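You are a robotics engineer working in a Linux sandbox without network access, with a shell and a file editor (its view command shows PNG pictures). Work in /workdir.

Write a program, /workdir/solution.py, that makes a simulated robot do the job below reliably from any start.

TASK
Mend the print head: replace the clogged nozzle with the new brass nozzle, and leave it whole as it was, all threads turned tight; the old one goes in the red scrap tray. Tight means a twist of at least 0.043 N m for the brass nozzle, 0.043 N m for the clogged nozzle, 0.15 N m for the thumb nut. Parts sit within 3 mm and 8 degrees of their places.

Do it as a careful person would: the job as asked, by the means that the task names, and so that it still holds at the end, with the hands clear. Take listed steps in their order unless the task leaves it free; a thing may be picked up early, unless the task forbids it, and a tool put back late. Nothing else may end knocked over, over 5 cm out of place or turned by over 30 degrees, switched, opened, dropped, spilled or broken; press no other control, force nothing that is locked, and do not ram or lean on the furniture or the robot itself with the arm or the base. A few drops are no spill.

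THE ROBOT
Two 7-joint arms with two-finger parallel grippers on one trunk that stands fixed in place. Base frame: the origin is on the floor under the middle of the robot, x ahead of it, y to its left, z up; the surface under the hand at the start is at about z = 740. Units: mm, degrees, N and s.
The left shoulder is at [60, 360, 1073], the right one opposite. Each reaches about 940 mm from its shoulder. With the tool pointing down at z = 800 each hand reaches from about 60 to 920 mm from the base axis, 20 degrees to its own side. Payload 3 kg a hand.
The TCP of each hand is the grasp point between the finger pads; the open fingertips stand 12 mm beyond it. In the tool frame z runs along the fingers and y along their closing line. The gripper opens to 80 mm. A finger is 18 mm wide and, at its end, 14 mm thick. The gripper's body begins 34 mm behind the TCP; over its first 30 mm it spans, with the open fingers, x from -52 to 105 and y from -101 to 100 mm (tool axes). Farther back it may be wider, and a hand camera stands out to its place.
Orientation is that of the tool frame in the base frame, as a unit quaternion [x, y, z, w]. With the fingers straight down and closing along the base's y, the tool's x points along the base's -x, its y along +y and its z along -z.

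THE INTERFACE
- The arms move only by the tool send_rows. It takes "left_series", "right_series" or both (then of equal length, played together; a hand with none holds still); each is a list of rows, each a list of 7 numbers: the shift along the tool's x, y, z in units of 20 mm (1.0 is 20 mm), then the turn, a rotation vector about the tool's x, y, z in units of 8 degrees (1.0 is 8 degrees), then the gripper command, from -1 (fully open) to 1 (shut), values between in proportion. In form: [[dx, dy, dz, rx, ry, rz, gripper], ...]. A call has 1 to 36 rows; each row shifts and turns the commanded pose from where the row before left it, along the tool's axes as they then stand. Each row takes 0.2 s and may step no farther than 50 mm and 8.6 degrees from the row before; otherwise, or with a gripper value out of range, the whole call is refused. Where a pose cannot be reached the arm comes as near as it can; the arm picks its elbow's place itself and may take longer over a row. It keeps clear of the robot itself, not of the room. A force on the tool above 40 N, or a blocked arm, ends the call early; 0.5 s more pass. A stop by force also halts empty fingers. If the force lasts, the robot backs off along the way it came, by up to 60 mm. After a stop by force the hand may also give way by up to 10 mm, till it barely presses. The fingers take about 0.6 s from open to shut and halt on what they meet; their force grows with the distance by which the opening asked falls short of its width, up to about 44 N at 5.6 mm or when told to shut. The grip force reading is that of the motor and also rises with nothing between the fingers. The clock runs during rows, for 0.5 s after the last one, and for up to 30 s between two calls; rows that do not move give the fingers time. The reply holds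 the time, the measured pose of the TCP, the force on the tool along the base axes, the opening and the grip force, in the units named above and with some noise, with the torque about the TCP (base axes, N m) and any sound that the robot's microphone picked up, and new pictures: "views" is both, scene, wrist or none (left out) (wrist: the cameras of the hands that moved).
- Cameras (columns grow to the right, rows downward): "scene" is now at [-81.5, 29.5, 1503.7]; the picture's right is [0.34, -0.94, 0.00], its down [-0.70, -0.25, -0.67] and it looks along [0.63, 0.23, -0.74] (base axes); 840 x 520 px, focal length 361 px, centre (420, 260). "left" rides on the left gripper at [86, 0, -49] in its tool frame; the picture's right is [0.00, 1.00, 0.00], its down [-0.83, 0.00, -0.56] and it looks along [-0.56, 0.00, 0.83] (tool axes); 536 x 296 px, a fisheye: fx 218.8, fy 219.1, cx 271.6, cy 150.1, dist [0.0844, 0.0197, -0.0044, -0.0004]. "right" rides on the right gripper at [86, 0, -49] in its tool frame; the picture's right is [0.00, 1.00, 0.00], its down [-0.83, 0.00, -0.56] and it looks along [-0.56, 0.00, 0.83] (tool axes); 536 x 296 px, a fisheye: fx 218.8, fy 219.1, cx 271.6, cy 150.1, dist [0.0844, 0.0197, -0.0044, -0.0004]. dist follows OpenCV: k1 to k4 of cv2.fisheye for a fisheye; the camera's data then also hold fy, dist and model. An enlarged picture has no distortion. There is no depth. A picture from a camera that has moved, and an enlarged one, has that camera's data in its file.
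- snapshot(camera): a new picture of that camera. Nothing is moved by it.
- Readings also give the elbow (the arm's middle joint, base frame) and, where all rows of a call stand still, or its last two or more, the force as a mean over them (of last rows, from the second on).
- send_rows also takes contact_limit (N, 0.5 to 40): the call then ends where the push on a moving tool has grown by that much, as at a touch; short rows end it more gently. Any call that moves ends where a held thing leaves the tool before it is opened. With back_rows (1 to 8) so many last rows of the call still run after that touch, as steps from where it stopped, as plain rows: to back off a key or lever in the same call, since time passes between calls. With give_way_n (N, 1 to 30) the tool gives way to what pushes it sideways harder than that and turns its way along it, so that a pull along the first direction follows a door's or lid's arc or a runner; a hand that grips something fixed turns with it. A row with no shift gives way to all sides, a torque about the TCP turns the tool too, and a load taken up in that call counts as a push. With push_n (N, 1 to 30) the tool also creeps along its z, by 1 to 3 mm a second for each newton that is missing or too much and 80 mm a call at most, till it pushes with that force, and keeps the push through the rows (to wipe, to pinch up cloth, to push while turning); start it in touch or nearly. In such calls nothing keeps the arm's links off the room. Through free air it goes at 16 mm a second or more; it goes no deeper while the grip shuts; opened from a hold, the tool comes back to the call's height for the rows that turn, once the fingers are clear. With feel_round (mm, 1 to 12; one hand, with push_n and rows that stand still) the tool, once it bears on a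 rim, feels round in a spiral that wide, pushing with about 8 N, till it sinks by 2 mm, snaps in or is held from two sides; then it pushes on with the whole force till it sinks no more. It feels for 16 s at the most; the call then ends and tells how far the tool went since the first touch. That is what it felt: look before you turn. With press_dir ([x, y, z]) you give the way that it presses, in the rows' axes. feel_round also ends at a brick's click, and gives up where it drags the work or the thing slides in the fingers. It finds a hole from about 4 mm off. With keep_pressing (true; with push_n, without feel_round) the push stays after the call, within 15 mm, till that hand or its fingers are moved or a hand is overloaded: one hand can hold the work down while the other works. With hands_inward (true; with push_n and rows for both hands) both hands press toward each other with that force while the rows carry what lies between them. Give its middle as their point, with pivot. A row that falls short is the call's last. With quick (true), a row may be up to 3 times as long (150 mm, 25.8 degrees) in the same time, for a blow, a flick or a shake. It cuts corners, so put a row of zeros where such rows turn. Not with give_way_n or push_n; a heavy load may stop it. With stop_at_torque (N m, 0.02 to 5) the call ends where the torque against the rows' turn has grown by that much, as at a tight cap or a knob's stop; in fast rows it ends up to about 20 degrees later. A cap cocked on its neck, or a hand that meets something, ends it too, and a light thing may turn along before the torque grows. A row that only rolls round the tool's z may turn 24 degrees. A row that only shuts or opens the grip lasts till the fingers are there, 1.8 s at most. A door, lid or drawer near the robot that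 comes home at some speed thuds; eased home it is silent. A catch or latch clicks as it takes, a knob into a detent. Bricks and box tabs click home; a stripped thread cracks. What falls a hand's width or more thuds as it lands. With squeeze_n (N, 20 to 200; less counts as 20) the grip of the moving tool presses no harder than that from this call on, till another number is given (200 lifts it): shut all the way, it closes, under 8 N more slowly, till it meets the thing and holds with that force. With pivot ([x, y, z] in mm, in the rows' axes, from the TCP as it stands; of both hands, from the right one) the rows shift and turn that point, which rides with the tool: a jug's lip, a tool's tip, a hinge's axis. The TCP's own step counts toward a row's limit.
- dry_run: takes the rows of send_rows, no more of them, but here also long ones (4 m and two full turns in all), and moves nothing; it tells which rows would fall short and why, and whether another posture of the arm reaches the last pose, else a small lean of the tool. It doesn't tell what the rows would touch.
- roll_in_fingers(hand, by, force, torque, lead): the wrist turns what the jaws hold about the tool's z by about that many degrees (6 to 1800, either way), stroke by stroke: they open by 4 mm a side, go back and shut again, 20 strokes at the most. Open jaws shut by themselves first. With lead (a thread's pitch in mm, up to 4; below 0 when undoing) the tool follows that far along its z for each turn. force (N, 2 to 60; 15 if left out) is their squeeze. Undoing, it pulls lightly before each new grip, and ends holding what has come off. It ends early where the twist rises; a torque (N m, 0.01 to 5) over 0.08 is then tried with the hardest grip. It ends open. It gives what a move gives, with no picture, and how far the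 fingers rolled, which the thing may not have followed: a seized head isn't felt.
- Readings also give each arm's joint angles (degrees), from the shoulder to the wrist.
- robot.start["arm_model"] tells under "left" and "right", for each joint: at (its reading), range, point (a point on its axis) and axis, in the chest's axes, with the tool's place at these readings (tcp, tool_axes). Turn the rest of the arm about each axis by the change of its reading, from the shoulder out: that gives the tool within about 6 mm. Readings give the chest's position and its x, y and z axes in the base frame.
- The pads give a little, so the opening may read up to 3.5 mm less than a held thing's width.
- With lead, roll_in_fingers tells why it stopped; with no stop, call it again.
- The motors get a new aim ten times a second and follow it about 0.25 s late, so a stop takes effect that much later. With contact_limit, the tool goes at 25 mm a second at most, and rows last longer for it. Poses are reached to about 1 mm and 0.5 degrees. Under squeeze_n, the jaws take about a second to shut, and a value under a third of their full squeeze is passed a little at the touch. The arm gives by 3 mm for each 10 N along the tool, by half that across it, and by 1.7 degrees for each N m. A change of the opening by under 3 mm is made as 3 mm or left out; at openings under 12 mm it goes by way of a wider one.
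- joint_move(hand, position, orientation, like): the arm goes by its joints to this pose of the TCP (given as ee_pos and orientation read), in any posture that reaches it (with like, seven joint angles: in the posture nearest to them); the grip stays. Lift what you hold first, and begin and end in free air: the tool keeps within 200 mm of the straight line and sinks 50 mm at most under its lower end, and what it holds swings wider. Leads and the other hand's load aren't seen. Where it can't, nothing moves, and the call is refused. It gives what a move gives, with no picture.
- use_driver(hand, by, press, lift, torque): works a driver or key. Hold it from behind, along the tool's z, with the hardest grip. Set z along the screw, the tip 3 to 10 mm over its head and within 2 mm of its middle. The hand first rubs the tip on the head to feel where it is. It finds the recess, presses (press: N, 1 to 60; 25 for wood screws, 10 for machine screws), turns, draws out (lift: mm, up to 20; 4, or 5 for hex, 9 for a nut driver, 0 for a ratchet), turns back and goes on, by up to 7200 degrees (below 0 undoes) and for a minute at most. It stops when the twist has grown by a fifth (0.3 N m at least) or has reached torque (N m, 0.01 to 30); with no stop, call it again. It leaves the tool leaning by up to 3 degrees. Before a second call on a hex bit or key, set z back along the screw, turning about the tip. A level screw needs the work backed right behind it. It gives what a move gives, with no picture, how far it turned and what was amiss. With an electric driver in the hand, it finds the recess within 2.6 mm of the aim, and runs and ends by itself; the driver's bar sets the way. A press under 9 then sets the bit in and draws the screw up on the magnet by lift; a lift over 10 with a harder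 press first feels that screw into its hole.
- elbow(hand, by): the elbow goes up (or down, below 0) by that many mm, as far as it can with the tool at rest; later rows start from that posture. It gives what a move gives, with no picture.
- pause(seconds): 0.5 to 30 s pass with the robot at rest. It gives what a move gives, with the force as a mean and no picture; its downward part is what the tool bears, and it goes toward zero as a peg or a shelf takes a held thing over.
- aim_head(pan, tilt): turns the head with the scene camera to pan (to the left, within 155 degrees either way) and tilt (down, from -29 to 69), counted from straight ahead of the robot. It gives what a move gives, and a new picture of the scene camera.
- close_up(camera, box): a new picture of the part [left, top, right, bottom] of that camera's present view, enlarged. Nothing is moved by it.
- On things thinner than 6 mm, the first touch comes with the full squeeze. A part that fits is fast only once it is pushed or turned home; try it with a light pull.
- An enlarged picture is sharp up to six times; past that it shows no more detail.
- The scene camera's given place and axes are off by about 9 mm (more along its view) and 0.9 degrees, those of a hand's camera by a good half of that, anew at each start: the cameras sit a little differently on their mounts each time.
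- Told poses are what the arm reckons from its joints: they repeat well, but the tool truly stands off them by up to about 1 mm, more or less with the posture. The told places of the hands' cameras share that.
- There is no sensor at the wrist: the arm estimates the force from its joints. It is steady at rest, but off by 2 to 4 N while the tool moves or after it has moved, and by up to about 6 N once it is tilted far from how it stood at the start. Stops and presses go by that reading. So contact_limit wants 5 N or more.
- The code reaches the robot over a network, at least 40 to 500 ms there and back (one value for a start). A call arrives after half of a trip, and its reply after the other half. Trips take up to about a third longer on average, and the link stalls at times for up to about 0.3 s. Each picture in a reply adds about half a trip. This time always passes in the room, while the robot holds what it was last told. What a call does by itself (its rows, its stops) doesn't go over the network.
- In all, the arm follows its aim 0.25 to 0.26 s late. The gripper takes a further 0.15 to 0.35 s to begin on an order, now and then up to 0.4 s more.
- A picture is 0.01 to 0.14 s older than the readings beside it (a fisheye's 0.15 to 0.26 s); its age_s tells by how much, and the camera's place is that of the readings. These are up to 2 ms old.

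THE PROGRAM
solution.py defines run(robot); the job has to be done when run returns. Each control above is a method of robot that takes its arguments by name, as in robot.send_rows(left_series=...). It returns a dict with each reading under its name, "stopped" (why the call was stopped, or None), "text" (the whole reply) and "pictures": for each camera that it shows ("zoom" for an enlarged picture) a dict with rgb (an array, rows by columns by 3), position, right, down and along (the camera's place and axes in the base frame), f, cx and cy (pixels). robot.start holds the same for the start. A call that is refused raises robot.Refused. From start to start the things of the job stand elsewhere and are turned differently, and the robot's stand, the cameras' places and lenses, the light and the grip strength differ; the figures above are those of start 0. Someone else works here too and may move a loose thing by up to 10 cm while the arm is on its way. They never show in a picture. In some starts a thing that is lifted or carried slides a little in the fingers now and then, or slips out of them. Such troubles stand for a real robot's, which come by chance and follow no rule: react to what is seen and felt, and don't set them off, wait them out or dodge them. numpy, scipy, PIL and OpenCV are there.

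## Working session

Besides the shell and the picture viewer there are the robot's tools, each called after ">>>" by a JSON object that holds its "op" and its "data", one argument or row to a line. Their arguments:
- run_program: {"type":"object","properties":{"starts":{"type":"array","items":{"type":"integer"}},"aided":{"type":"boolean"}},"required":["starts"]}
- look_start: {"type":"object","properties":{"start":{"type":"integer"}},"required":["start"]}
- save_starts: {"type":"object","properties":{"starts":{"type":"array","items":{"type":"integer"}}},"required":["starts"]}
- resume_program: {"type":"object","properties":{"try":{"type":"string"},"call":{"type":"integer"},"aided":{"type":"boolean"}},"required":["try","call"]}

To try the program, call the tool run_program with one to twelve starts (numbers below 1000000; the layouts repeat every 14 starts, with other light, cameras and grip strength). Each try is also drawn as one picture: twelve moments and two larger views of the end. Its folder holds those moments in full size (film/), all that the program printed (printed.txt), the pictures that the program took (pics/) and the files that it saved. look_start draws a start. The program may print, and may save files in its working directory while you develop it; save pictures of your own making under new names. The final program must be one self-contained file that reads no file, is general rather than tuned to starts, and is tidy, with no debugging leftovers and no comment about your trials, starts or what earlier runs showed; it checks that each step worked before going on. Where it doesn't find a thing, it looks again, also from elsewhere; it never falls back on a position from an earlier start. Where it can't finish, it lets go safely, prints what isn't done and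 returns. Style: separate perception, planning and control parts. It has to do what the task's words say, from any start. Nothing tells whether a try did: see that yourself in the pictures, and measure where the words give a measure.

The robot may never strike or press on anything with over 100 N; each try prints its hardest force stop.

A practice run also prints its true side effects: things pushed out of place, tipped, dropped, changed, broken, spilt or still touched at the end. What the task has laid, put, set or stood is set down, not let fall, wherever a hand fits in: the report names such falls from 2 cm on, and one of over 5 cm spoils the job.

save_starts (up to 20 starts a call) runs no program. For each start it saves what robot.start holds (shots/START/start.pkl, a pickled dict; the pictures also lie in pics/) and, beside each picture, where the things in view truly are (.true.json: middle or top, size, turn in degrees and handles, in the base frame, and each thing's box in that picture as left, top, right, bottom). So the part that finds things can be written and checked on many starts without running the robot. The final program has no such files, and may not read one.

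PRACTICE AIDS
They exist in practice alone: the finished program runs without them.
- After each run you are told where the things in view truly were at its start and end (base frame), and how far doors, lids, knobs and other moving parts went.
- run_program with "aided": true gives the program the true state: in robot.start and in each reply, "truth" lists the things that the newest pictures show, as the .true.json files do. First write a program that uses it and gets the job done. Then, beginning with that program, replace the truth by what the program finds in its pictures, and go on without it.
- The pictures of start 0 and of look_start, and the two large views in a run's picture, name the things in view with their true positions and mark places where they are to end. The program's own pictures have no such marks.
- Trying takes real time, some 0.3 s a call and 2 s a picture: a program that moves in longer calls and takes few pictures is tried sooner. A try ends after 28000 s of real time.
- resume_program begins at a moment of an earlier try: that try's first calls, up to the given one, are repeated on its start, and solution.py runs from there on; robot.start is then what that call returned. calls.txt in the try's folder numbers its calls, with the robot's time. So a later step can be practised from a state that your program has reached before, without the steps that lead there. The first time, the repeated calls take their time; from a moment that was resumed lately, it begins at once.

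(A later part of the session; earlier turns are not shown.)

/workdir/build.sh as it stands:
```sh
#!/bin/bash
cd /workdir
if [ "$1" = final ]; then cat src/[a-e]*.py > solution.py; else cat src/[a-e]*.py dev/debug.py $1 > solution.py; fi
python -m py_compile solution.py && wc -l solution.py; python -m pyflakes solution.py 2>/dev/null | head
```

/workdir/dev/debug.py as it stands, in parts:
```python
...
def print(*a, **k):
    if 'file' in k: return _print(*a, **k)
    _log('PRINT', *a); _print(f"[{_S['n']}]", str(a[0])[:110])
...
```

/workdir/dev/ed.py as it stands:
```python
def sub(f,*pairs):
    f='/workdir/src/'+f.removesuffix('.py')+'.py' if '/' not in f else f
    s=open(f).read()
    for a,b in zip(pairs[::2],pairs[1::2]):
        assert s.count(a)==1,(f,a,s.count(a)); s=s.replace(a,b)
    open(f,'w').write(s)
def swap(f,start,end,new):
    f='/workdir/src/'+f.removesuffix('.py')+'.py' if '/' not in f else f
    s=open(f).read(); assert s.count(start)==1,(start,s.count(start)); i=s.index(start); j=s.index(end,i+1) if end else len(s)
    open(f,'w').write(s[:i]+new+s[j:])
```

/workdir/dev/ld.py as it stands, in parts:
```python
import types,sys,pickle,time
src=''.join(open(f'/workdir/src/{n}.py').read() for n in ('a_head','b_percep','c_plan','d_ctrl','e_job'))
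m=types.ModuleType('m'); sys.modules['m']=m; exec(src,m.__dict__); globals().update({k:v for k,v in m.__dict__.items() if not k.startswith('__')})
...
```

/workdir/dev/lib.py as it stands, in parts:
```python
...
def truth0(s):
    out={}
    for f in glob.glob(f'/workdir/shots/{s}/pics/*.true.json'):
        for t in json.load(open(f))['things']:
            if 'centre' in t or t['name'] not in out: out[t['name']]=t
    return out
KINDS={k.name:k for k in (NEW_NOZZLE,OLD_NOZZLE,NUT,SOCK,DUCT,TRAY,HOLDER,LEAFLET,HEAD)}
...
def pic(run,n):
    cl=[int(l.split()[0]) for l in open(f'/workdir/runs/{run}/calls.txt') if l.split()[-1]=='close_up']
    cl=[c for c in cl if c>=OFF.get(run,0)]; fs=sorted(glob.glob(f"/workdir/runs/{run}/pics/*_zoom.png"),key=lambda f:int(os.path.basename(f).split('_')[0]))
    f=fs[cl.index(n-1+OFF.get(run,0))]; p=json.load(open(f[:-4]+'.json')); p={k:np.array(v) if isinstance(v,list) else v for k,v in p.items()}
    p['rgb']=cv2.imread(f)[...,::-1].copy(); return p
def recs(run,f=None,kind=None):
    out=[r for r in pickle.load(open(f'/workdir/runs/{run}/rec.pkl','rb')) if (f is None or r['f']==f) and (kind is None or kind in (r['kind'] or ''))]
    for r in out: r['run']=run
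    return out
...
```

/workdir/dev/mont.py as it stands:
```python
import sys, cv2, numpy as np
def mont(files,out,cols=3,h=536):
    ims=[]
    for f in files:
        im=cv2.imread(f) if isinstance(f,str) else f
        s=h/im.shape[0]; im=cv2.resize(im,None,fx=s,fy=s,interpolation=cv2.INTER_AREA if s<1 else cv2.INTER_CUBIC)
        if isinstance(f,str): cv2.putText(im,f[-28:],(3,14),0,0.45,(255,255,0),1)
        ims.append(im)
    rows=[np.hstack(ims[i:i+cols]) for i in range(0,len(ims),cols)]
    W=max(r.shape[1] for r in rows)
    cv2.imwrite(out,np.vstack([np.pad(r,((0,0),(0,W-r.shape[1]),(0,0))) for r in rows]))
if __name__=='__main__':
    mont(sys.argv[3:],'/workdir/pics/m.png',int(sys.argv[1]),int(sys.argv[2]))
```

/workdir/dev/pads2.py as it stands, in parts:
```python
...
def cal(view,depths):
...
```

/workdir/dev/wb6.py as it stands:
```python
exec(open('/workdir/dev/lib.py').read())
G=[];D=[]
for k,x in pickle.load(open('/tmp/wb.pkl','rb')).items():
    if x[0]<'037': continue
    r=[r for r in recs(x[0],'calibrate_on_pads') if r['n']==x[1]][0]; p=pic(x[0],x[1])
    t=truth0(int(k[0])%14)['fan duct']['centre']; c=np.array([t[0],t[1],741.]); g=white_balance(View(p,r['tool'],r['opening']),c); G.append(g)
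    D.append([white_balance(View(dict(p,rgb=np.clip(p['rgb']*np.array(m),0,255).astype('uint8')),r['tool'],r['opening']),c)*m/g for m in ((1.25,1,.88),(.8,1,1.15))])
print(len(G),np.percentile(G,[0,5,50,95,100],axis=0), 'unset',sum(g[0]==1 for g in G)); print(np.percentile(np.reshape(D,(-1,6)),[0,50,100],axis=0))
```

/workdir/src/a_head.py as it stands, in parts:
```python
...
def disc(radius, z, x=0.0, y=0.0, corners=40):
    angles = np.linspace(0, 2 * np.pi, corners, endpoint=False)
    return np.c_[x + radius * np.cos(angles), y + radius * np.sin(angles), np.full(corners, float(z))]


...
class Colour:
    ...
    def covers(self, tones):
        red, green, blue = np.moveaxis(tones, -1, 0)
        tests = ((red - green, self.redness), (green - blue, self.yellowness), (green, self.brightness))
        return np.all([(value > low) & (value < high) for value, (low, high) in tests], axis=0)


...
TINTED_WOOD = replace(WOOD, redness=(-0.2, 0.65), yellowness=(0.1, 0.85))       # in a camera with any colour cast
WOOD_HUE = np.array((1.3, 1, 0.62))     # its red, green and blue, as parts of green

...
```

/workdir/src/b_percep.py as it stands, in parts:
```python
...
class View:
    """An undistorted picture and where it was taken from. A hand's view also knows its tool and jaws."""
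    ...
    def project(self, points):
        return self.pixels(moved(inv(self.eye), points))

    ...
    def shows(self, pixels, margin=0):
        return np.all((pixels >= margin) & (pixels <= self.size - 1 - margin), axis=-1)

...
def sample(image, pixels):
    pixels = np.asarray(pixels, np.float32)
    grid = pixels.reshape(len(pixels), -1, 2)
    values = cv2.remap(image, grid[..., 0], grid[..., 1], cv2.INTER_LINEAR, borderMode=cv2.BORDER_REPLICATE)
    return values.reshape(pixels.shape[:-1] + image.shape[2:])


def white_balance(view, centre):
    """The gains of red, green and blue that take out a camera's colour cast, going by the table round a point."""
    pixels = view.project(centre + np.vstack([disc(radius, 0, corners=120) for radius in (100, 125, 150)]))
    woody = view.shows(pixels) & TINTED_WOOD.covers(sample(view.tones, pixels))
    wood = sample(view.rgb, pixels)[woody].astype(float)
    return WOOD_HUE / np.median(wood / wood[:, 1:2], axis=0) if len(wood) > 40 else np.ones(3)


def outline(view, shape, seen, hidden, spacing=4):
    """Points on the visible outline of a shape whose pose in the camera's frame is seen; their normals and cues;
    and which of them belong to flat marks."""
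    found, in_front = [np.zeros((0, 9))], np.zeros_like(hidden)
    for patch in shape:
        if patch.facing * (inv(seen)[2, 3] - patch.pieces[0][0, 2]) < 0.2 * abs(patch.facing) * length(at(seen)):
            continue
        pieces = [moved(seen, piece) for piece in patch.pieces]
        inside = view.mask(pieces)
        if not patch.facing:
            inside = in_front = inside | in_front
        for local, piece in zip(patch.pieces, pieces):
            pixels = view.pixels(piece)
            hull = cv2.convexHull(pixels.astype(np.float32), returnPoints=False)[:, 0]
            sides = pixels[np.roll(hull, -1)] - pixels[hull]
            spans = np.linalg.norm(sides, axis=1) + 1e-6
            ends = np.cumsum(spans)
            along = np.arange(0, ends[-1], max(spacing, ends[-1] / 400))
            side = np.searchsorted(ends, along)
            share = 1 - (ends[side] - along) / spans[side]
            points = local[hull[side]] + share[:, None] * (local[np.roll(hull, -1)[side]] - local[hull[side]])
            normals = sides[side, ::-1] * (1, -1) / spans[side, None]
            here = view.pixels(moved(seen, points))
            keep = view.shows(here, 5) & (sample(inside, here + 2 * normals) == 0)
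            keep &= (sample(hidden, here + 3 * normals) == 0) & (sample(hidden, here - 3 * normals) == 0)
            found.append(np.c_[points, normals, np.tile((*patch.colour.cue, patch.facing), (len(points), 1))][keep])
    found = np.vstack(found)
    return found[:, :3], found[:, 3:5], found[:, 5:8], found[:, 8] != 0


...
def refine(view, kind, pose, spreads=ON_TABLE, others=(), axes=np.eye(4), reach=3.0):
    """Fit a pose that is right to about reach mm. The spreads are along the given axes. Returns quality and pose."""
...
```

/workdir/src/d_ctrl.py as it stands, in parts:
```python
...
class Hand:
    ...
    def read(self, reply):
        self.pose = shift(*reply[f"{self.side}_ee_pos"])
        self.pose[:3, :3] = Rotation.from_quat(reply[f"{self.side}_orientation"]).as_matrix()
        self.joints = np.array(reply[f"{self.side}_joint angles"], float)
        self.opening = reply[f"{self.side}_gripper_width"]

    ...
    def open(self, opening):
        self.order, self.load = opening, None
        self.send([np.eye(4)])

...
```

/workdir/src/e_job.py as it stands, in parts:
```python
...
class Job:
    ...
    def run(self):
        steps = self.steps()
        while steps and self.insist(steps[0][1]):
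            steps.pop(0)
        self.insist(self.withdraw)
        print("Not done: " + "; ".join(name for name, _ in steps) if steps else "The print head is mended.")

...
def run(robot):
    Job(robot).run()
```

```bash
cd /workdir && cat > dev/wb7.py <<'E'
exec(open('/workdir/dev/lib.py').read())
from multiprocessing import Pool
import collections
CASTS=[(1,1,1),(.6,.6,.6),(1.5,1.5,1.5),(1.25,1,.88),(.8,1,1.15)]
def tint(p,c): return dict(p,rgb=np.clip(p['rgb']*np.array(c),0,255).astype('uint8'))
def case(run):
    out=[]; R=recs(run); cal=[r for r in R if r['f']=='calibrate_on_pads']
    if len(cal)!=1: return out
    t=truth0(int(run.split('start')[1])%14)['fan duct']['centre']; c=np.array([t[0],t[1],741.]); cp=pic(run,cal[0]['n'])
    gains=[white_balance(View(tint(cp,m),cal[0]['tool'],cal[0]['opening']),c) for m in CASTS]
    for r in R:
        if r['f']!='locate' or r['res'] is None: continue
        k=KINDS[r['kind']]; p=pic(run,r['n']); f=lambda p,g: refine(View(p,r['tool'],r['opening'],r['mount'],g),k,r['res'],reach=2)[0]
        q0=f(p,np.ones(3))
        if q0>0.4: out.append((k.name,[q0]+[f(tint(p,m),g) for m,g in zip(CASTS,gains)]))
    return out
if __name__=='__main__':
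    runs=[os.path.basename(d) for d in sorted(glob.glob('/workdir/runs/05[248]_start*'))]
    D=collections.defaultdict(list)
    for o in Pool(2).map(case,runs):
        for k,q in o: D[k].append(q)
    print('unbalanced | balanced: plain dark bright warm cool')
    for k,q in D.items(): q=np.array(q); print(k,len(q),'median',np.median(q,axis=0),'<.4',(q<0.4).sum(axis=0),'<.25',(q<0.25).sum(axis=0))
E
time python dev/wb7.py
```

```text
unbalanced | balanced: plain dark bright warm cool
red scrap tray 59 median [0.92 0.92 0.92 0.92 0.92 0.92] <.4 [0 0 0 0 0 0] <.25 [0 0 0 0 0 0]
clogged nozzle 57 median [0.73 0.74 0.7  0.72 0.74 0.73] <.4 [0 0 0 9 0 0] <.25 [0 0 0 2 0 0]
brass nozzle 63 median [0.8  0.81 0.81 0.79 0.79 0.8 ] <.4 [0 0 2 1 0 0] <.25 [0 0 0 0 0 0]
silicone sock 28 median [1. 1. 1. 1. 1. 1.] <.4 [0 0 0 0 0 0] <.25 [0 0 0 0 0 0]
fan duct 48 median [0.83 0.83 0.83 0.82 0.82 0.82] <.4 [0 0 0 0 0 0] <.25 [0 0 0 0 0 0]
thumb nut 31 median [0.96 0.96 0.97 0.96 0.97 0.96] <.4 [0 0 0 3 0 0] <.25 [0 0 0 1 0 0]
real	0m22.969s
user	0m36.741s
sys	0m3.079s
```

```bash
cd /workdir && python - <<'E'
exec(open('dev/ed.py').read())
swap('b_percep','def white_balance(','def outline(','''def white_balance(view, centre):
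    """The gains of red, green and blue that take out a camera's colour cast and glare, by the table round a point."""
    pixels = view.project(centre + np.vstack([disc(radius, 0, corners=120) for radius in (100, 125, 150)]))
    woody = view.shows(pixels) & TINTED_WOOD.covers(sample(view.tones, pixels))
    wood = sample(view.rgb, pixels)[woody].astype(float)
    if len(wood) < 40:
        return np.ones(3)
    return WOOD_RGB / np.median(wood / wood[:, 1:2], axis=0) / max(WOOD_RGB[1], np.median(wood[:, 1]))


''')
sub('a_head','WOOD_HUE = np.array((1.3, 1, 0.62))     # its red, green and blue, as parts of green','WOOD_RGB = np.array((175, 135, 84))     # in a camera with none, in good light')
E
python dev/wb7.py; python dev/wb5.py | tail -5; python dev/wb6.py | head -5; awk 'length>120' src/*.py; ./build.sh
```

```text
unbalanced | balanced: plain dark bright warm cool
red scrap tray 59 median [0.92 0.92 0.92 0.92 0.92 0.92] <.4 [0 0 0 0 0 0] <.25 [0 0 0 0 0 0]
clogged nozzle 57 median [0.73 0.74 0.71 0.74 0.74 0.74] <.4 [0 0 0 1 0 0] <.25 [0 0 0 0 0 0]
brass nozzle 63 median [0.8 0.8 0.8 0.8 0.8 0.8] <.4 [0 0 2 0 1 0] <.25 [0 0 0 0 0 0]
silicone sock 28 median [1. 1. 1. 1. 1. 1.] <.4 [0 0 0 0 0 0] <.25 [0 0 0 0 0 0]
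fan duct 48 median [0.83 0.83 0.83 0.82 0.83 0.83] <.4 [0 0 0 0 0 0] <.25 [0 0 0 0 0 0]
thumb nut 31 median [0.96 0.97 0.97 0.97 0.96 0.97] <.4 [0 0 0 3 0 0] <.25 [0 0 0 1 0 0]
48
[[0.47 0.47 0.   0.48 0.42]
 [0.52 0.5  0.5  0.51 0.5 ]
 [0.73 0.73 0.73 0.73 0.72]]
[0 0 2 0 0]
127 [[0.8  0.81 0.81]
 [0.9  0.91 0.89]
 [0.99 1.   0.99]
 [1.05 1.   1.06]
 [1.09 1.   1.12]] unset 0
1986 solution.py
```

>>> {"op": "run_program", "data": {
  "starts": [236,99,119,233,178,65],
  "aided": true
}}

```text
start 236: the program ran to its end; ended at 1155 s after 460 calls; force stops 0; side effects: none; picture: runs/061_start236/film.png
truly, at the start (base frame, mm): fan duct middle [730.0, -47.0, 846.0], turned -90.0 degrees; brass nozzle middle [819.0, 24.0, 746.0], turned -93.0 degrees; thumb nut middle [730.0, -2.0, 852.0], turned -90.0 degrees; red scrap tray top [692.0, 146.0, 744.0], turned -67.0 degrees; red scrap tray middle [692.0, 146.0, 751.0], turned -67.0 degrees
truly, at the end (base frame, mm): fan duct middle [730.0, -47.0, 846.0], turned -90.0 degrees; brass nozzle middle [730.0, -50.0, 839.0], turned -156.0 degrees; thumb nut middle [730.0, -2.0, 852.0], turned 50.0 degrees; clogged nozzle middle [684.0, 137.0, 751.0], turned -27.0 degrees; red scrap tray top [692.0, 146.0, 744.0], turned -67.0 degrees
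[460] The print head is mended.
calls 460 time 1155.5 cpu 34

start 99: the program ran to its end; ended at 1099 s after 437 calls; force stops 0; side effects: none; picture: runs/061_start99/film.png
truly, at the start (base frame, mm): fan duct middle [680.0, 53.0, 846.0], turned -90.0 degrees; brass nozzle middle [580.0, -33.0, 746.0], turned -104.0 degrees; silicone sock middle [680.0, 50.0, 840.0], turned -90.0 degrees; thumb nut middle [680.0, 98.0, 852.0], turned -90.0 degrees; red scrap tray top [746.0, 204.0, 744.0], turned 170.0 degrees; red scrap tray middle [746.0, 204.0, 751.0], turned 170.0 degrees
truly, at the end (base frame, mm): fan duct middle [680.0, 53.0, 846.0], turned -90.0 degrees; brass nozzle middle [680.0, 50.0, 839.0], turned -159.0 degrees; silicone sock middle [680.0, 50.0, 840.0], turned -89.0 degrees; thumb nut middle [680.0, 98.0, 852.0], turned 60.0 degrees; clogged nozzle middle [747.0, 208.0, 751.0], turned 149.0 degrees; red scrap tray top [746.0, 204.0, 744.0], turned 170.0 degrees
[437] The print head is mended.
calls 437 time 1098.7 cpu 27

start 119: the program ran to its end; ended at 1261 s after 426 calls; force stops 0; side effects: none; picture: runs/061_start119/film.png
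truly, at the start (base frame, mm): fan duct middle [680.0, 3.0, 846.0], turned -90.0 degrees; brass nozzle middle [652.0, -235.0, 746.0], turned 96.0 degrees; thumb nut middle [680.0, 48.0, 852.0], turned -90.0 degrees; red scrap tray top [704.0, 260.0, 744.0], turned -89.0 degrees; red scrap tray middle [704.0, 260.0, 751.0], turned -89.0 degrees
truly, at the end (base frame, mm): fan duct middle [680.0, 3.0, 846.0], turned -90.0 degrees; brass nozzle middle [680.0, 0.0, 839.0], turned -149.0 degrees; thumb nut middle [680.0, 48.0, 852.0], turned 52.0 degrees; clogged nozzle middle [707.0, 264.0, 751.0], turned 152.0 degrees; red scrap tray top [704.0, 260.0, 744.0], turned -89.0 degrees
[426] The print head is mended.
calls 426 time 1260.3 cpu 29

start 233: the program ran to its end; ended at 1210 s after 472 calls; force stops 0; side effects: none; picture: runs/061_start233/film.png
truly, at the start (base frame, mm): fan duct middle [730.0, 53.0, 846.0], turned -90.0 degrees; brass nozzle middle [780.0, 12.0, 746.0], turned -47.0 degrees; thumb nut middle [730.0, 98.0, 852.0], turned -90.0 degrees; red scrap tray top [695.0, 276.0, 744.0], turned -83.0 degrees; red scrap tray middle [695.0, 276.0, 751.0], turned -83.0 degrees
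truly, at the end (base frame, mm): fan duct middle [730.0, 53.0, 846.0], turned -90.0 degrees; thumb nut middle [730.0, 98.0, 852.0], turned 26.0 degrees; clogged nozzle middle [698.0, 278.0, 751.0], turned 120.0 degrees; red scrap tray top [695.0, 276.0, 744.0], turned -83.0 degrees
[472] The print head is mended.
calls 472 time 1209.7 cpu 56

start 178: the program ran to its end; ended at 1121 s after 426 calls; force stops 0; side effects: none; picture: runs/061_start178/film.png
truly, at the start (base frame, mm): fan duct middle [780.0, 103.0, 846.0], turned -90.0 degrees; brass nozzle middle [708.0, 26.0, 746.0], turned -45.0 degrees; thumb nut middle [780.0, 148.0, 852.0], turned -90.0 degrees; red scrap tray top [703.0, 294.0, 744.0], turned -81.0 degrees; red scrap tray middle [703.0, 294.0, 751.0], turned -81.0 degrees
truly, at the end (base frame, mm): fan duct middle [780.0, 103.0, 846.0], turned -90.0 degrees; brass nozzle middle [780.0, 100.0, 839.0], turned 174.0 degrees; thumb nut middle [780.0, 148.0, 852.0], turned -176.0 degrees; clogged nozzle middle [709.0, 294.0, 751.0], turned 119.0 degrees; red scrap tray top [703.0, 294.0, 744.0], turned -81.0 degrees
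[426] The print head is mended.
calls 426 time 1121.0 cpu 28

start 65: the program ran to its end; ended at 1273 s after 474 calls; force stops 0; side effects: none; picture: runs/061_start65/film.png
truly, at the start (base frame, mm): fan duct middle [730.0, 53.0, 846.0], turned -90.0 degrees; thumb nut middle [730.0, 98.0, 852.0], turned -90.0 degrees; red scrap tray top [695.0, 276.0, 744.0], turned -83.0 degrees; red scrap tray middle [695.0, 276.0, 751.0], turned -83.0 degrees
truly, at the end (base frame, mm): fan duct middle [730.0, 53.0, 846.0], turned -90.0 degrees; thumb nut middle [730.0, 98.0, 852.0], turned -19.0 degrees; clogged nozzle middle [696.0, 277.0, 751.0], turned 120.0 degrees; red scrap tray top [694.0, 276.0, 744.0], turned -83.0 degrees
[474] The print head is mended.
calls 474 time 1272.6 cpu 57
```

```bash
cd /workdir && ./build.sh final && cp solution.py dev/final_v4.py && tail -3 solution.py && grep -c -i -E "truth|base64|debug|pickle|imwrite" solution.py
```

```text
1877 solution.py

def run(robot):
    Job(robot).run()
0
```

>>> {"op": "run_program", "data": {
  "starts": [248,249,250,251,252,253,254,255,256,257,258,259]
}}

```text
start 248: the program ran to its end; ended at 1175 s after 431 calls; force stops 0; side effects: none; picture: runs/062_start248/film.png
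truly, at the start (base frame, mm): fan duct middle [780.0, 103.0, 846.0], turned -90.0 degrees; brass nozzle middle [708.0, 26.0, 746.0], turned -45.0 degrees; thumb nut middle [780.0, 148.0, 852.0], turned -90.0 degrees; red scrap tray top [703.0, 294.0, 744.0], turned -81.0 degrees; red scrap tray middle [703.0, 294.0, 751.0], turned -81.0 degrees
truly, at the end (base frame, mm): fan duct middle [780.0, 103.0, 846.0], turned -90.0 degrees; brass nozzle middle [780.0, 100.0, 839.0], turned -160.0 degrees; thumb nut middle [780.0, 148.0, 852.0], turned -1.0 degrees; clogged nozzle middle [706.0, 299.0, 750.0], turned 119.0 degrees; red scrap tray top [703.0, 294.0, 744.0], turned -81.0 degrees
The print head is mended.

start 249: the program ran to its end; ended at 1084 s after 385 calls; force stops 0; side effects: none; picture: runs/062_start249/film.png
truly, at the start (base frame, mm): fan duct middle [549.0, 412.0, 846.0], turned -45.0 degrees; brass nozzle middle [526.0, 311.0, 746.0], turned -77.0 degrees; thumb nut middle [518.0, 444.0, 852.0], turned -45.0 degrees; red scrap tray top [717.0, 367.0, 744.0], turned 0.0 degrees
truly, at the end (base frame, mm): fan duct middle [549.0, 413.0, 846.0], turned -45.0 degrees; brass nozzle middle [552.0, 410.0, 839.0], turned -108.0 degrees; silicone sock middle [552.0, 410.0, 840.0], turned -48.0 degrees; thumb nut middle [518.0, 444.0, 852.0], turned -78.0 degrees; clogged nozzle middle [727.0, 366.0, 750.0], turned 160.0 degrees; red scrap tray top [717.0, 367.0, 744.0], turned 0.0 degrees
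The print head is mended.

start 250: the program ran to its end; ended at 1161 s after 421 calls; force stops 0; side effects: none; picture: runs/062_start250/film.png
truly, at the start (base frame, mm): fan duct middle [730.0, -47.0, 846.0], turned -90.0 degrees; brass nozzle middle [819.0, 24.0, 746.0], turned -93.0 degrees; thumb nut middle [730.0, -2.0, 852.0], turned -90.0 degrees; red scrap tray top [692.0, 146.0, 744.0], turned -67.0 degrees; red scrap tray middle [692.0, 146.0, 751.0], turned -67.0 degrees
truly, at the end (base frame, mm): fan duct middle [730.0, -47.0, 846.0], turned -90.0 degrees; brass nozzle middle [730.0, -50.0, 839.0], turned -139.0 degrees; thumb nut middle [730.0, -2.0, 852.0], turned 112.0 degrees; clogged nozzle middle [692.0, 150.0, 751.0], turned -62.0 degrees; red scrap tray top [692.0, 146.0, 744.0], turned -67.0 degrees
The print head is mended.

start 251: the program ran to its end; ended at 1120 s after 403 calls; force stops 0; side effects: none; picture: runs/062_start251/film.png
truly, at the start (base frame, mm): fan duct middle [680.0, 3.0, 846.0], turned -90.0 degrees; brass nozzle middle [588.0, -166.0, 746.0], turned 137.0 degrees; silicone sock middle [680.0, 0.0, 840.0], turned -90.0 degrees; thumb nut middle [680.0, 48.0, 852.0], turned -90.0 degrees; red scrap tray top [629.0, 159.0, 744.0], turned 44.0 degrees; red scrap tray middle [629.0, 159.0, 751.0], turned 44.0 degrees; leaflet middle [870.0, 63.0, 873.0], turned -101.0 degrees
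truly, at the end (base frame, mm): fan duct middle [680.0, 3.0, 846.0], turned -90.0 degrees; brass nozzle middle [680.0, 0.0, 839.0], turned 154.0 degrees; thumb nut middle [680.0, 48.0, 852.0], turned 52.0 degrees; clogged nozzle middle [634.0, 162.0, 751.0], turned 120.0 degrees; red scrap tray top [629.0, 159.0, 744.0], turned 44.0 degrees
The print head is mended.

start 252: the program ran to its end; ended at 1121 s after 412 calls; force stops 0; side effects: none; picture: runs/062_start252/film.png
truly, at the start (base frame, mm): fan duct middle [680.0, 103.0, 846.0], turned -90.0 degrees; brass nozzle middle [575.0, 117.0, 746.0], turned -143.0 degrees; thumb nut middle [680.0, 148.0, 852.0], turned -90.0 degrees; red scrap tray top [669.0, 293.0, 744.0], turned -59.0 degrees; red scrap tray middle [669.0, 293.0, 751.0], turned -59.0 degrees
truly, at the end (base frame, mm): fan duct middle [680.0, 103.0, 846.0], turned -90.0 degrees; brass nozzle middle [680.0, 100.0, 839.0], turned 147.0 degrees; thumb nut middle [680.0, 148.0, 852.0], turned 57.0 degrees; clogged nozzle middle [673.0, 295.0, 751.0], turned 119.0 degrees; red scrap tray top [669.0, 293.0, 744.0], turned -59.0 degrees
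The print head is mended.

start 253: the program ran to its end; ended at 1184 s after 409 calls; force stops 0; side effects: none; picture: runs/062_start253/film.png
truly, at the start (base frame, mm): fan duct middle [680.0, 53.0, 846.0], turned -90.0 degrees; brass nozzle middle [580.0, -33.0, 746.0], turned -104.0 degrees; thumb nut middle [680.0, 98.0, 852.0], turned -90.0 degrees; red scrap tray top [746.0, 204.0, 744.0], turned 170.0 degrees; red scrap tray middle [746.0, 204.0, 751.0], turned 170.0 degrees
truly, at the end (base frame, mm): fan duct middle [680.0, 53.0, 846.0], turned -90.0 degrees; brass nozzle middle [680.0, 50.0, 839.0], turned -160.0 degrees; thumb nut middle [680.0, 98.0, 852.0], turned 57.0 degrees; clogged nozzle middle [745.0, 201.0, 751.0], turned 149.0 degrees; red scrap tray top [747.0, 204.0, 744.0], turned 170.0 degrees
The print head is mended.

start 254: the program ran to its end; ended at 1153 s after 383 calls; force stops 0; side effects: none; picture: runs/062_start254/film.png
truly, at the start (base frame, mm): fan duct middle [680.0, 103.0, 846.0], turned -90.0 degrees; brass nozzle middle [772.0, 28.0, 746.0], turned 20.0 degrees; thumb nut middle [680.0, 148.0, 852.0], turned -90.0 degrees; red scrap tray top [587.0, 240.0, 744.0], turned -88.0 degrees; red scrap tray middle [587.0, 240.0, 751.0], turned -88.0 degrees
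truly, at the end (base frame, mm): fan duct middle [680.0, 103.0, 846.0], turned -90.0 degrees; thumb nut middle [680.0, 148.0, 852.0], turned 59.0 degrees; clogged nozzle middle [588.0, 239.0, 751.0], turned 118.0 degrees; red scrap tray top [587.0, 240.0, 744.0], turned -88.0 degrees; red scrap tray middle [587.0, 240.0, 751.0], turned -88.0 degrees
The print head is mended.

start 255: the program ran to its end; ended at 1082 s after 386 calls; force stops 0; side effects: none; picture: runs/062_start255/film.png
truly, at the start (base frame, mm): fan duct middle [730.0, 3.0, 846.0], turned -90.0 degrees; brass nozzle middle [693.0, -147.0, 746.0], turned -84.0 degrees; thumb nut middle [730.0, 48.0, 852.0], turned -90.0 degrees; red scrap tray top [751.0, 150.0, 744.0], turned -161.0 degrees; red scrap tray middle [751.0, 150.0, 751.0], turned -161.0 degrees
truly, at the end (base frame, mm): fan duct middle [730.0, 3.0, 846.0], turned -90.0 degrees; brass nozzle middle [730.0, 0.0, 839.0], turned -175.0 degrees; thumb nut middle [730.0, 48.0, 852.0], turned 69.0 degrees; clogged nozzle middle [751.0, 147.0, 751.0], turned 178.0 degrees; red scrap tray top [751.0, 150.0, 744.0], turned -161.0 degrees
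The print head is mended.

start 256: the program ran to its end; ended at 1155 s after 441 calls; force stops 0; side effects: none; picture: runs/062_start256/film.png
truly, at the start (base frame, mm): fan duct middle [730.0, 53.0, 846.0], turned -90.0 degrees; brass nozzle middle [798.0, -153.0, 746.0], turned -140.0 degrees; thumb nut middle [730.0, 98.0, 852.0], turned -90.0 degrees; red scrap tray top [851.0, -51.0, 744.0], turned -12.0 degrees
truly, at the end (base frame, mm): fan duct middle [730.0, 53.0, 846.0], turned -90.0 degrees; brass nozzle middle [730.0, 50.0, 839.0], turned -101.0 degrees; thumb nut middle [730.0, 98.0, 852.0], turned 57.0 degrees; clogged nozzle middle [828.0, -46.0, 751.0], turned -90.0 degrees; red scrap tray top [852.0, -51.0, 744.0], turned -12.0 degrees
The print head is mended.

start 257: the program ran to its end; ended at 1076 s after 405 calls; force stops 0; side effects: none; picture: runs/062_start257/film.png
truly, at the start (base frame, mm): fan duct middle [780.0, 53.0, 846.0], turned -90.0 degrees; brass nozzle middle [659.0, 108.0, 746.0], turned -82.0 degrees; thumb nut middle [780.0, 98.0, 852.0], turned -90.0 degrees; red scrap tray top [765.0, 280.0, 744.0], turned -105.0 degrees; red scrap tray middle [765.0, 280.0, 751.0], turned -105.0 degrees
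truly, at the end (base frame, mm): fan duct middle [780.0, 53.0, 846.0], turned -90.0 degrees; brass nozzle middle [780.0, 50.0, 839.0], turned -172.0 degrees; thumb nut middle [780.0, 98.0, 852.0], turned 47.0 degrees; clogged nozzle middle [766.0, 289.0, 751.0], turned 179.0 degrees; red scrap tray top [765.0, 280.0, 744.0], turned -105.0 degrees
The print head is mended.

start 258: the program ran to its end; ended at 1095 s after 397 calls; force stops 0; side effects: none; picture: runs/062_start258/film.png
truly, at the start (base frame, mm): fan duct middle [680.0, 3.0, 846.0], turned -90.0 degrees; brass nozzle middle [614.0, -118.0, 746.0], turned -22.0 degrees; silicone sock middle [680.0, 0.0, 840.0], turned -90.0 degrees; thumb nut middle [680.0, 48.0, 852.0], turned -90.0 degrees; red scrap tray top [638.0, 150.0, 744.0], turned 29.0 degrees; red scrap tray middle [638.0, 150.0, 751.0], turned 29.0 degrees
truly, at the end (base frame, mm): fan duct middle [680.0, 3.0, 846.0], turned -90.0 degrees; brass nozzle middle [680.0, 0.0, 839.0], turned 161.0 degrees; silicone sock middle [680.0, 0.0, 840.0], turned -102.0 degrees; thumb nut middle [680.0, 48.0, 852.0], turned -89.0 degrees; clogged nozzle middle [639.0, 146.0, 751.0], turned 63.0 degrees; red scrap tray top [638.0, 151.0, 744.0], turned 29.0 degrees
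The print head is mended.

start 259: the program ran to its end; ended at 1275 s after 473 calls; force stops 0; side effects: none; picture: runs/062_start259/film.png
truly, at the start (base frame, mm): fan duct middle [680.0, 3.0, 846.0], turned -90.0 degrees; brass nozzle middle [652.0, -234.0, 746.0], turned 96.0 degrees; thumb nut middle [680.0, 48.0, 852.0], turned -90.0 degrees; red scrap tray top [704.0, 260.0, 744.0], turned -89.0 degrees; red scrap tray middle [704.0, 260.0, 751.0], turned -89.0 degrees
truly, at the end (base frame, mm): fan duct middle [680.0, 3.0, 846.0], turned -90.0 degrees; brass nozzle middle [680.0, 0.0, 839.0], turned -146.0 degrees; thumb nut middle [680.0, 48.0, 852.0], turned 52.0 degrees; clogged nozzle middle [707.0, 260.0, 751.0], turned 121.0 degrees; red scrap tray top [705.0, 260.0, 744.0], turned -89.0 degrees
The print head is mended.
```

>>> {"op": "run_program", "data": {
  "starts": [260,261,262,263,264,265,266,267,268,269,270,271]
}}

```text
start 260: the program ran to its end; ended at 1050 s after 412 calls; force stops 0; side effects: none; picture: runs/063_start260/film.png
truly, at the start (base frame, mm): fan duct middle [680.0, 53.0, 846.0], turned -90.0 degrees; brass nozzle middle [597.0, -73.0, 746.0], turned 51.0 degrees; silicone sock middle [680.0, 50.0, 840.0], turned -90.0 degrees; thumb nut middle [680.0, 98.0, 852.0], turned -90.0 degrees; red scrap tray top [717.0, 167.0, 744.0], turned 159.0 degrees; red scrap tray middle [717.0, 167.0, 751.0], turned 159.0 degrees
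truly, at the end (base frame, mm): fan duct middle [680.0, 53.0, 846.0], turned -90.0 degrees; brass nozzle middle [680.0, 50.0, 839.0], turned -76.0 degrees; silicone sock middle [680.0, 50.0, 840.0], turned -89.0 degrees; thumb nut middle [680.0, 98.0, 852.0], turned 86.0 degrees; clogged nozzle middle [716.0, 177.0, 751.0], turned -61.0 degrees; red scrap tray top [717.0, 168.0, 744.0], turned 159.0 degrees
The print head is mended.

start 261: the program ran to its end; ended at 1280 s after 481 calls; force stops 0; side effects: none; picture: runs/063_start261/film.png
truly, at the start (base frame, mm): fan duct middle [730.0, 53.0, 846.0], turned -90.0 degrees; brass nozzle middle [780.0, 12.0, 746.0], turned -47.0 degrees; thumb nut middle [730.0, 98.0, 852.0], turned -90.0 degrees; red scrap tray top [695.0, 276.0, 744.0], turned -83.0 degrees; red scrap tray middle [695.0, 276.0, 751.0], turned -83.0 degrees
truly, at the end (base frame, mm): fan duct middle [730.0, 53.0, 846.0], turned -90.0 degrees; thumb nut middle [730.0, 98.0, 852.0], turned 113.0 degrees; clogged nozzle middle [698.0, 279.0, 751.0], turned 119.0 degrees; red scrap tray top [695.0, 276.0, 744.0], turned -83.0 degrees
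The print head is mended.

start 262: the program ran to its end; ended at 1127 s after 434 calls; force stops 0; side effects: none; picture: runs/063_start262/film.png
truly, at the start (base frame, mm): fan duct middle [780.0, 103.0, 846.0], turned -90.0 degrees; brass nozzle middle [708.0, 26.0, 746.0], turned -45.0 degrees; thumb nut middle [780.0, 148.0, 852.0], turned -90.0 degrees; red scrap tray top [703.0, 294.0, 744.0], turned -81.0 degrees; red scrap tray middle [703.0, 294.0, 751.0], turned -81.0 degrees
truly, at the end (base frame, mm): fan duct middle [780.0, 103.0, 846.0], turned -90.0 degrees; brass nozzle middle [780.0, 100.0, 839.0], turned -143.0 degrees; thumb nut middle [780.0, 148.0, 852.0], turned 4.0 degrees; clogged nozzle middle [704.0, 297.0, 750.0], turned 118.0 degrees; red scrap tray top [703.0, 294.0, 744.0], turned -81.0 degrees
Setback: the hand meets something on its way down to the brass nozzle
The print head is mended.

start 263: the program ran to its end; ended at 1097 s after 412 calls; force stops 0; side effects: none; picture: runs/063_start263/film.png
truly, at the start (base frame, mm): fan duct middle [549.0, 412.0, 846.0], turned -45.0 degrees; brass nozzle middle [526.0, 312.0, 746.0], turned -77.0 degrees; silicone sock middle [551.0, 410.0, 840.0], turned -45.0 degrees; thumb nut middle [517.0, 444.0, 852.0], turned -45.0 degrees; red scrap tray top [717.0, 367.0, 744.0], turned 0.0 degrees; leaflet middle [692.0, 733.0, 873.0], turned -34.0 degrees
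truly, at the end (base frame, mm): fan duct middle [549.0, 412.0, 846.0], turned -45.0 degrees; brass nozzle middle [551.0, 410.0, 839.0], turned -105.0 degrees; silicone sock middle [551.0, 410.0, 840.0], turned -57.0 degrees; thumb nut middle [517.0, 444.0, 852.0], turned 142.0 degrees; clogged nozzle middle [719.0, 372.0, 751.0], turned 150.0 degrees; red scrap tray top [717.0, 367.0, 744.0], turned 0.0 degrees
The print head is mended.

start 264: the program ran to its end; ended at 1246 s after 471 calls; force stops 0; side effects: none; picture: runs/063_start264/film.png
truly, at the start (base frame, mm): fan duct middle [730.0, -47.0, 846.0], turned -90.0 degrees; brass nozzle middle [819.0, 24.0, 746.0], turned -93.0 degrees; thumb nut middle [730.0, -2.0, 852.0], turned -90.0 degrees; red scrap tray top [692.0, 146.0, 744.0], turned -67.0 degrees; red scrap tray middle [692.0, 146.0, 751.0], turned -67.0 degrees
truly, at the end (base frame, mm): fan duct middle [730.0, -47.0, 846.0], turned -90.0 degrees; brass nozzle middle [730.0, -50.0, 839.0], turned -143.0 degrees; thumb nut middle [730.0, -2.0, 852.0], turned 18.0 degrees; clogged nozzle middle [684.0, 137.0, 751.0], turned -28.0 degrees; red scrap tray top [693.0, 146.0, 744.0], turned -67.0 degrees
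The print head is mended.

start 265: the program ran to its end; ended at 1095 s after 409 calls; force stops 0; side effects: none; picture: runs/063_start265/film.png
truly, at the start (base frame, mm): fan duct middle [680.0, 3.0, 846.0], turned -90.0 degrees; brass nozzle middle [588.0, -166.0, 746.0], turned 137.0 degrees; thumb nut middle [680.0, 48.0, 852.0], turned -90.0 degrees; red scrap tray top [629.0, 159.0, 744.0], turned 44.0 degrees; red scrap tray middle [629.0, 159.0, 751.0], turned 44.0 degrees
truly, at the end (base frame, mm): fan duct middle [680.0, 3.0, 846.0], turned -90.0 degrees; brass nozzle middle [680.0, 0.0, 839.0], turned -167.0 degrees; thumb nut middle [680.0, 48.0, 852.0], turned 55.0 degrees; clogged nozzle middle [627.0, 158.0, 751.0], turned 121.0 degrees; red scrap tray top [629.0, 159.0, 744.0], turned 44.0 degrees
The print head is mended.

start 266: the program ran to its end; ended at 1114 s after 413 calls; force stops 0; side effects: none; picture: runs/063_start266/film.png
truly, at the start (base frame, mm): fan duct middle [680.0, 103.0, 846.0], turned -90.0 degrees; brass nozzle middle [575.0, 117.0, 746.0], turned -143.0 degrees; thumb nut middle [680.0, 148.0, 852.0], turned -90.0 degrees; red scrap tray top [669.0, 293.0, 744.0], turned -59.0 degrees; red scrap tray middle [669.0, 293.0, 751.0], turned -59.0 degrees
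truly, at the end (base frame, mm): fan duct middle [680.0, 103.0, 846.0], turned -90.0 degrees; brass nozzle middle [680.0, 100.0, 839.0], turned -149.0 degrees; thumb nut middle [680.0, 148.0, 852.0], turned 38.0 degrees; clogged nozzle middle [674.0, 296.0, 751.0], turned 120.0 degrees; red scrap tray top [669.0, 293.0, 744.0], turned -59.0 degrees
Setback: the thumb nut has slipped out of the fingers
The print head is mended.

start 267: the program ran to its end; ended at 1264 s after 486 calls; force stops 0; side effects: none; picture: runs/063_start267/film.png
truly, at the start (base frame, mm): fan duct middle [680.0, 53.0, 846.0], turned -90.0 degrees; brass nozzle middle [580.0, -33.0, 746.0], turned -104.0 degrees; thumb nut middle [680.0, 98.0, 852.0], turned -90.0 degrees; red scrap tray top [746.0, 204.0, 744.0], turned 170.0 degrees; red scrap tray middle [746.0, 204.0, 751.0], turned 170.0 degrees
truly, at the end (base frame, mm): fan duct middle [680.0, 53.0, 846.0], turned -90.0 degrees; brass nozzle middle [680.0, 50.0, 839.0], turned 132.0 degrees; thumb nut middle [680.0, 98.0, 852.0], turned 56.0 degrees; clogged nozzle middle [746.0, 205.0, 751.0], turned 150.0 degrees; red scrap tray top [746.0, 204.0, 744.0], turned 170.0 degrees
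The print head is mended.

start 268: the program ran to its end; ended at 1151 s after 431 calls; force stops 0; side effects: none; picture: runs/063_start268/film.png
truly, at the start (base frame, mm): fan duct middle [680.0, 103.0, 846.0], turned -90.0 degrees; brass nozzle middle [772.0, 29.0, 746.0], turned 20.0 degrees; thumb nut middle [680.0, 148.0, 852.0], turned -90.0 degrees; red scrap tray top [587.0, 240.0, 744.0], turned -88.0 degrees; red scrap tray middle [587.0, 240.0, 751.0], turned -88.0 degrees
truly, at the end (base frame, mm): fan duct middle [680.0, 103.0, 846.0], turned -90.0 degrees; thumb nut middle [680.0, 148.0, 852.0], turned 57.0 degrees; clogged nozzle middle [584.0, 239.0, 751.0], turned 120.0 degrees; red scrap tray top [587.0, 240.0, 744.0], turned -88.0 degrees; red scrap tray middle [587.0, 240.0, 751.0], turned -88.0 degrees
The print head is mended.

start 269: the program ran to its end; ended at 1176 s after 391 calls; force stops 0; side effects: none; picture: runs/063_start269/film.png
truly, at the start (base frame, mm): fan duct middle [730.0, 3.0, 846.0], turned -90.0 degrees; brass nozzle middle [693.0, -147.0, 746.0], turned -84.0 degrees; thumb nut middle [730.0, 48.0, 852.0], turned -90.0 degrees; red scrap tray top [751.0, 150.0, 744.0], turned -161.0 degrees; red scrap tray middle [751.0, 150.0, 751.0], turned -161.0 degrees
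truly, at the end (base frame, mm): fan duct middle [730.0, 3.0, 846.0], turned -90.0 degrees; brass nozzle middle [730.0, 0.0, 839.0], turned -171.0 degrees; thumb nut middle [730.0, 48.0, 852.0], turned 77.0 degrees; clogged nozzle middle [753.0, 151.0, 751.0], turned 149.0 degrees; red scrap tray top [751.0, 150.0, 744.0], turned -161.0 degrees
Setback: the fan duct has slipped out of the fingers
The print head is mended.

start 270: the program ran to its end; ended at 1175 s after 456 calls; force stops 0; side effects: none; picture: runs/063_start270/film.png
truly, at the start (base frame, mm): fan duct middle [730.0, 53.0, 846.0], turned -90.0 degrees; brass nozzle middle [798.0, -153.0, 746.0], turned -140.0 degrees; thumb nut middle [730.0, 98.0, 852.0], turned -90.0 degrees; red scrap tray top [851.0, -51.0, 744.0], turned -12.0 degrees
truly, at the end (base frame, mm): fan duct middle [730.0, 53.0, 846.0], turned -90.0 degrees; brass nozzle middle [730.0, 50.0, 839.0], turned 134.0 degrees; thumb nut middle [730.0, 98.0, 852.0], turned 74.0 degrees; clogged nozzle middle [819.0, -30.0, 751.0], turned 86.0 degrees; red scrap tray top [851.0, -51.0, 744.0], turned -12.0 degrees
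The print head is mended.

start 271: the program ran to its end; ended at 1081 s after 385 calls; force stops 0; side effects: none; picture: runs/063_start271/film.png
truly, at the start (base frame, mm): fan duct middle [780.0, 53.0, 846.0], turned -90.0 degrees; brass nozzle middle [659.0, 108.0, 746.0], turned -82.0 degrees; thumb nut middle [780.0, 98.0, 852.0], turned -90.0 degrees; red scrap tray top [765.0, 280.0, 744.0], turned -105.0 degrees; red scrap tray middle [765.0, 280.0, 751.0], turned -105.0 degrees
truly, at the end (base frame, mm): fan duct middle [780.0, 53.0, 846.0], turned -90.0 degrees; brass nozzle middle [780.0, 50.0, 839.0], turned -174.0 degrees; thumb nut middle [780.0, 98.0, 852.0], turned 117.0 degrees; clogged nozzle middle [763.0, 280.0, 751.0], turned 179.0 degrees; red scrap tray top [765.0, 280.0, 744.0], turned -105.0 degrees
The print head is mended.
```

```bash
cd /workdir && cmp solution.py dev/final_v4.py && echo same && wc -l solution.py && cat dev/ends.py && ls
```

```text
same
1877 solution.py
import glob,cv2,sys,numpy as np
ims=[]
for r in sorted(glob.glob(f'/workdir/runs/{sys.argv[1]}_*')):
    fs=sorted(glob.glob(r+'/pics/*zoom.png')); row=[]
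    for f in (fs[-3],fs[-1]):
        im=cv2.imread(f); h,w=im.shape[:2]; row.append(cv2.resize(im[:,(w-h)//2:(w+h)//2],(160,160),interpolation=cv2.INTER_AREA))
    im=np.hstack(row); cv2.putText(im,r.split('start')[1],(3,18),0,0.6,(255,255,0),2); ims.append(im)
while len(ims)%4: ims.append(ims[0]*0)
cv2.imwrite('/workdir/pics/ends.png',np.vstack([np.hstack(ims[i:i+4]) for i in range(0,len(ims),4)]))
__pycache__
build.sh
dev
pics
runs
shots
solution.py
src
start0
```

```bash
cd /workdir && python dev/ends.py 062 && cp pics/ends.png pics/ends_062.png && python dev/ends.py 063 && cp pics/ends.png pics/ends_063.png && ls -la pics/ends*
```

```text
-rw-r--r-- 1 agent agent 824509 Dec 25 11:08 pics/ends.png
-rw-r--r-- 1 agent agent 832205 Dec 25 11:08 pics/ends_062.png
-rw-r--r-- 1 agent agent 824509 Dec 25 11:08 pics/ends_063.png
```

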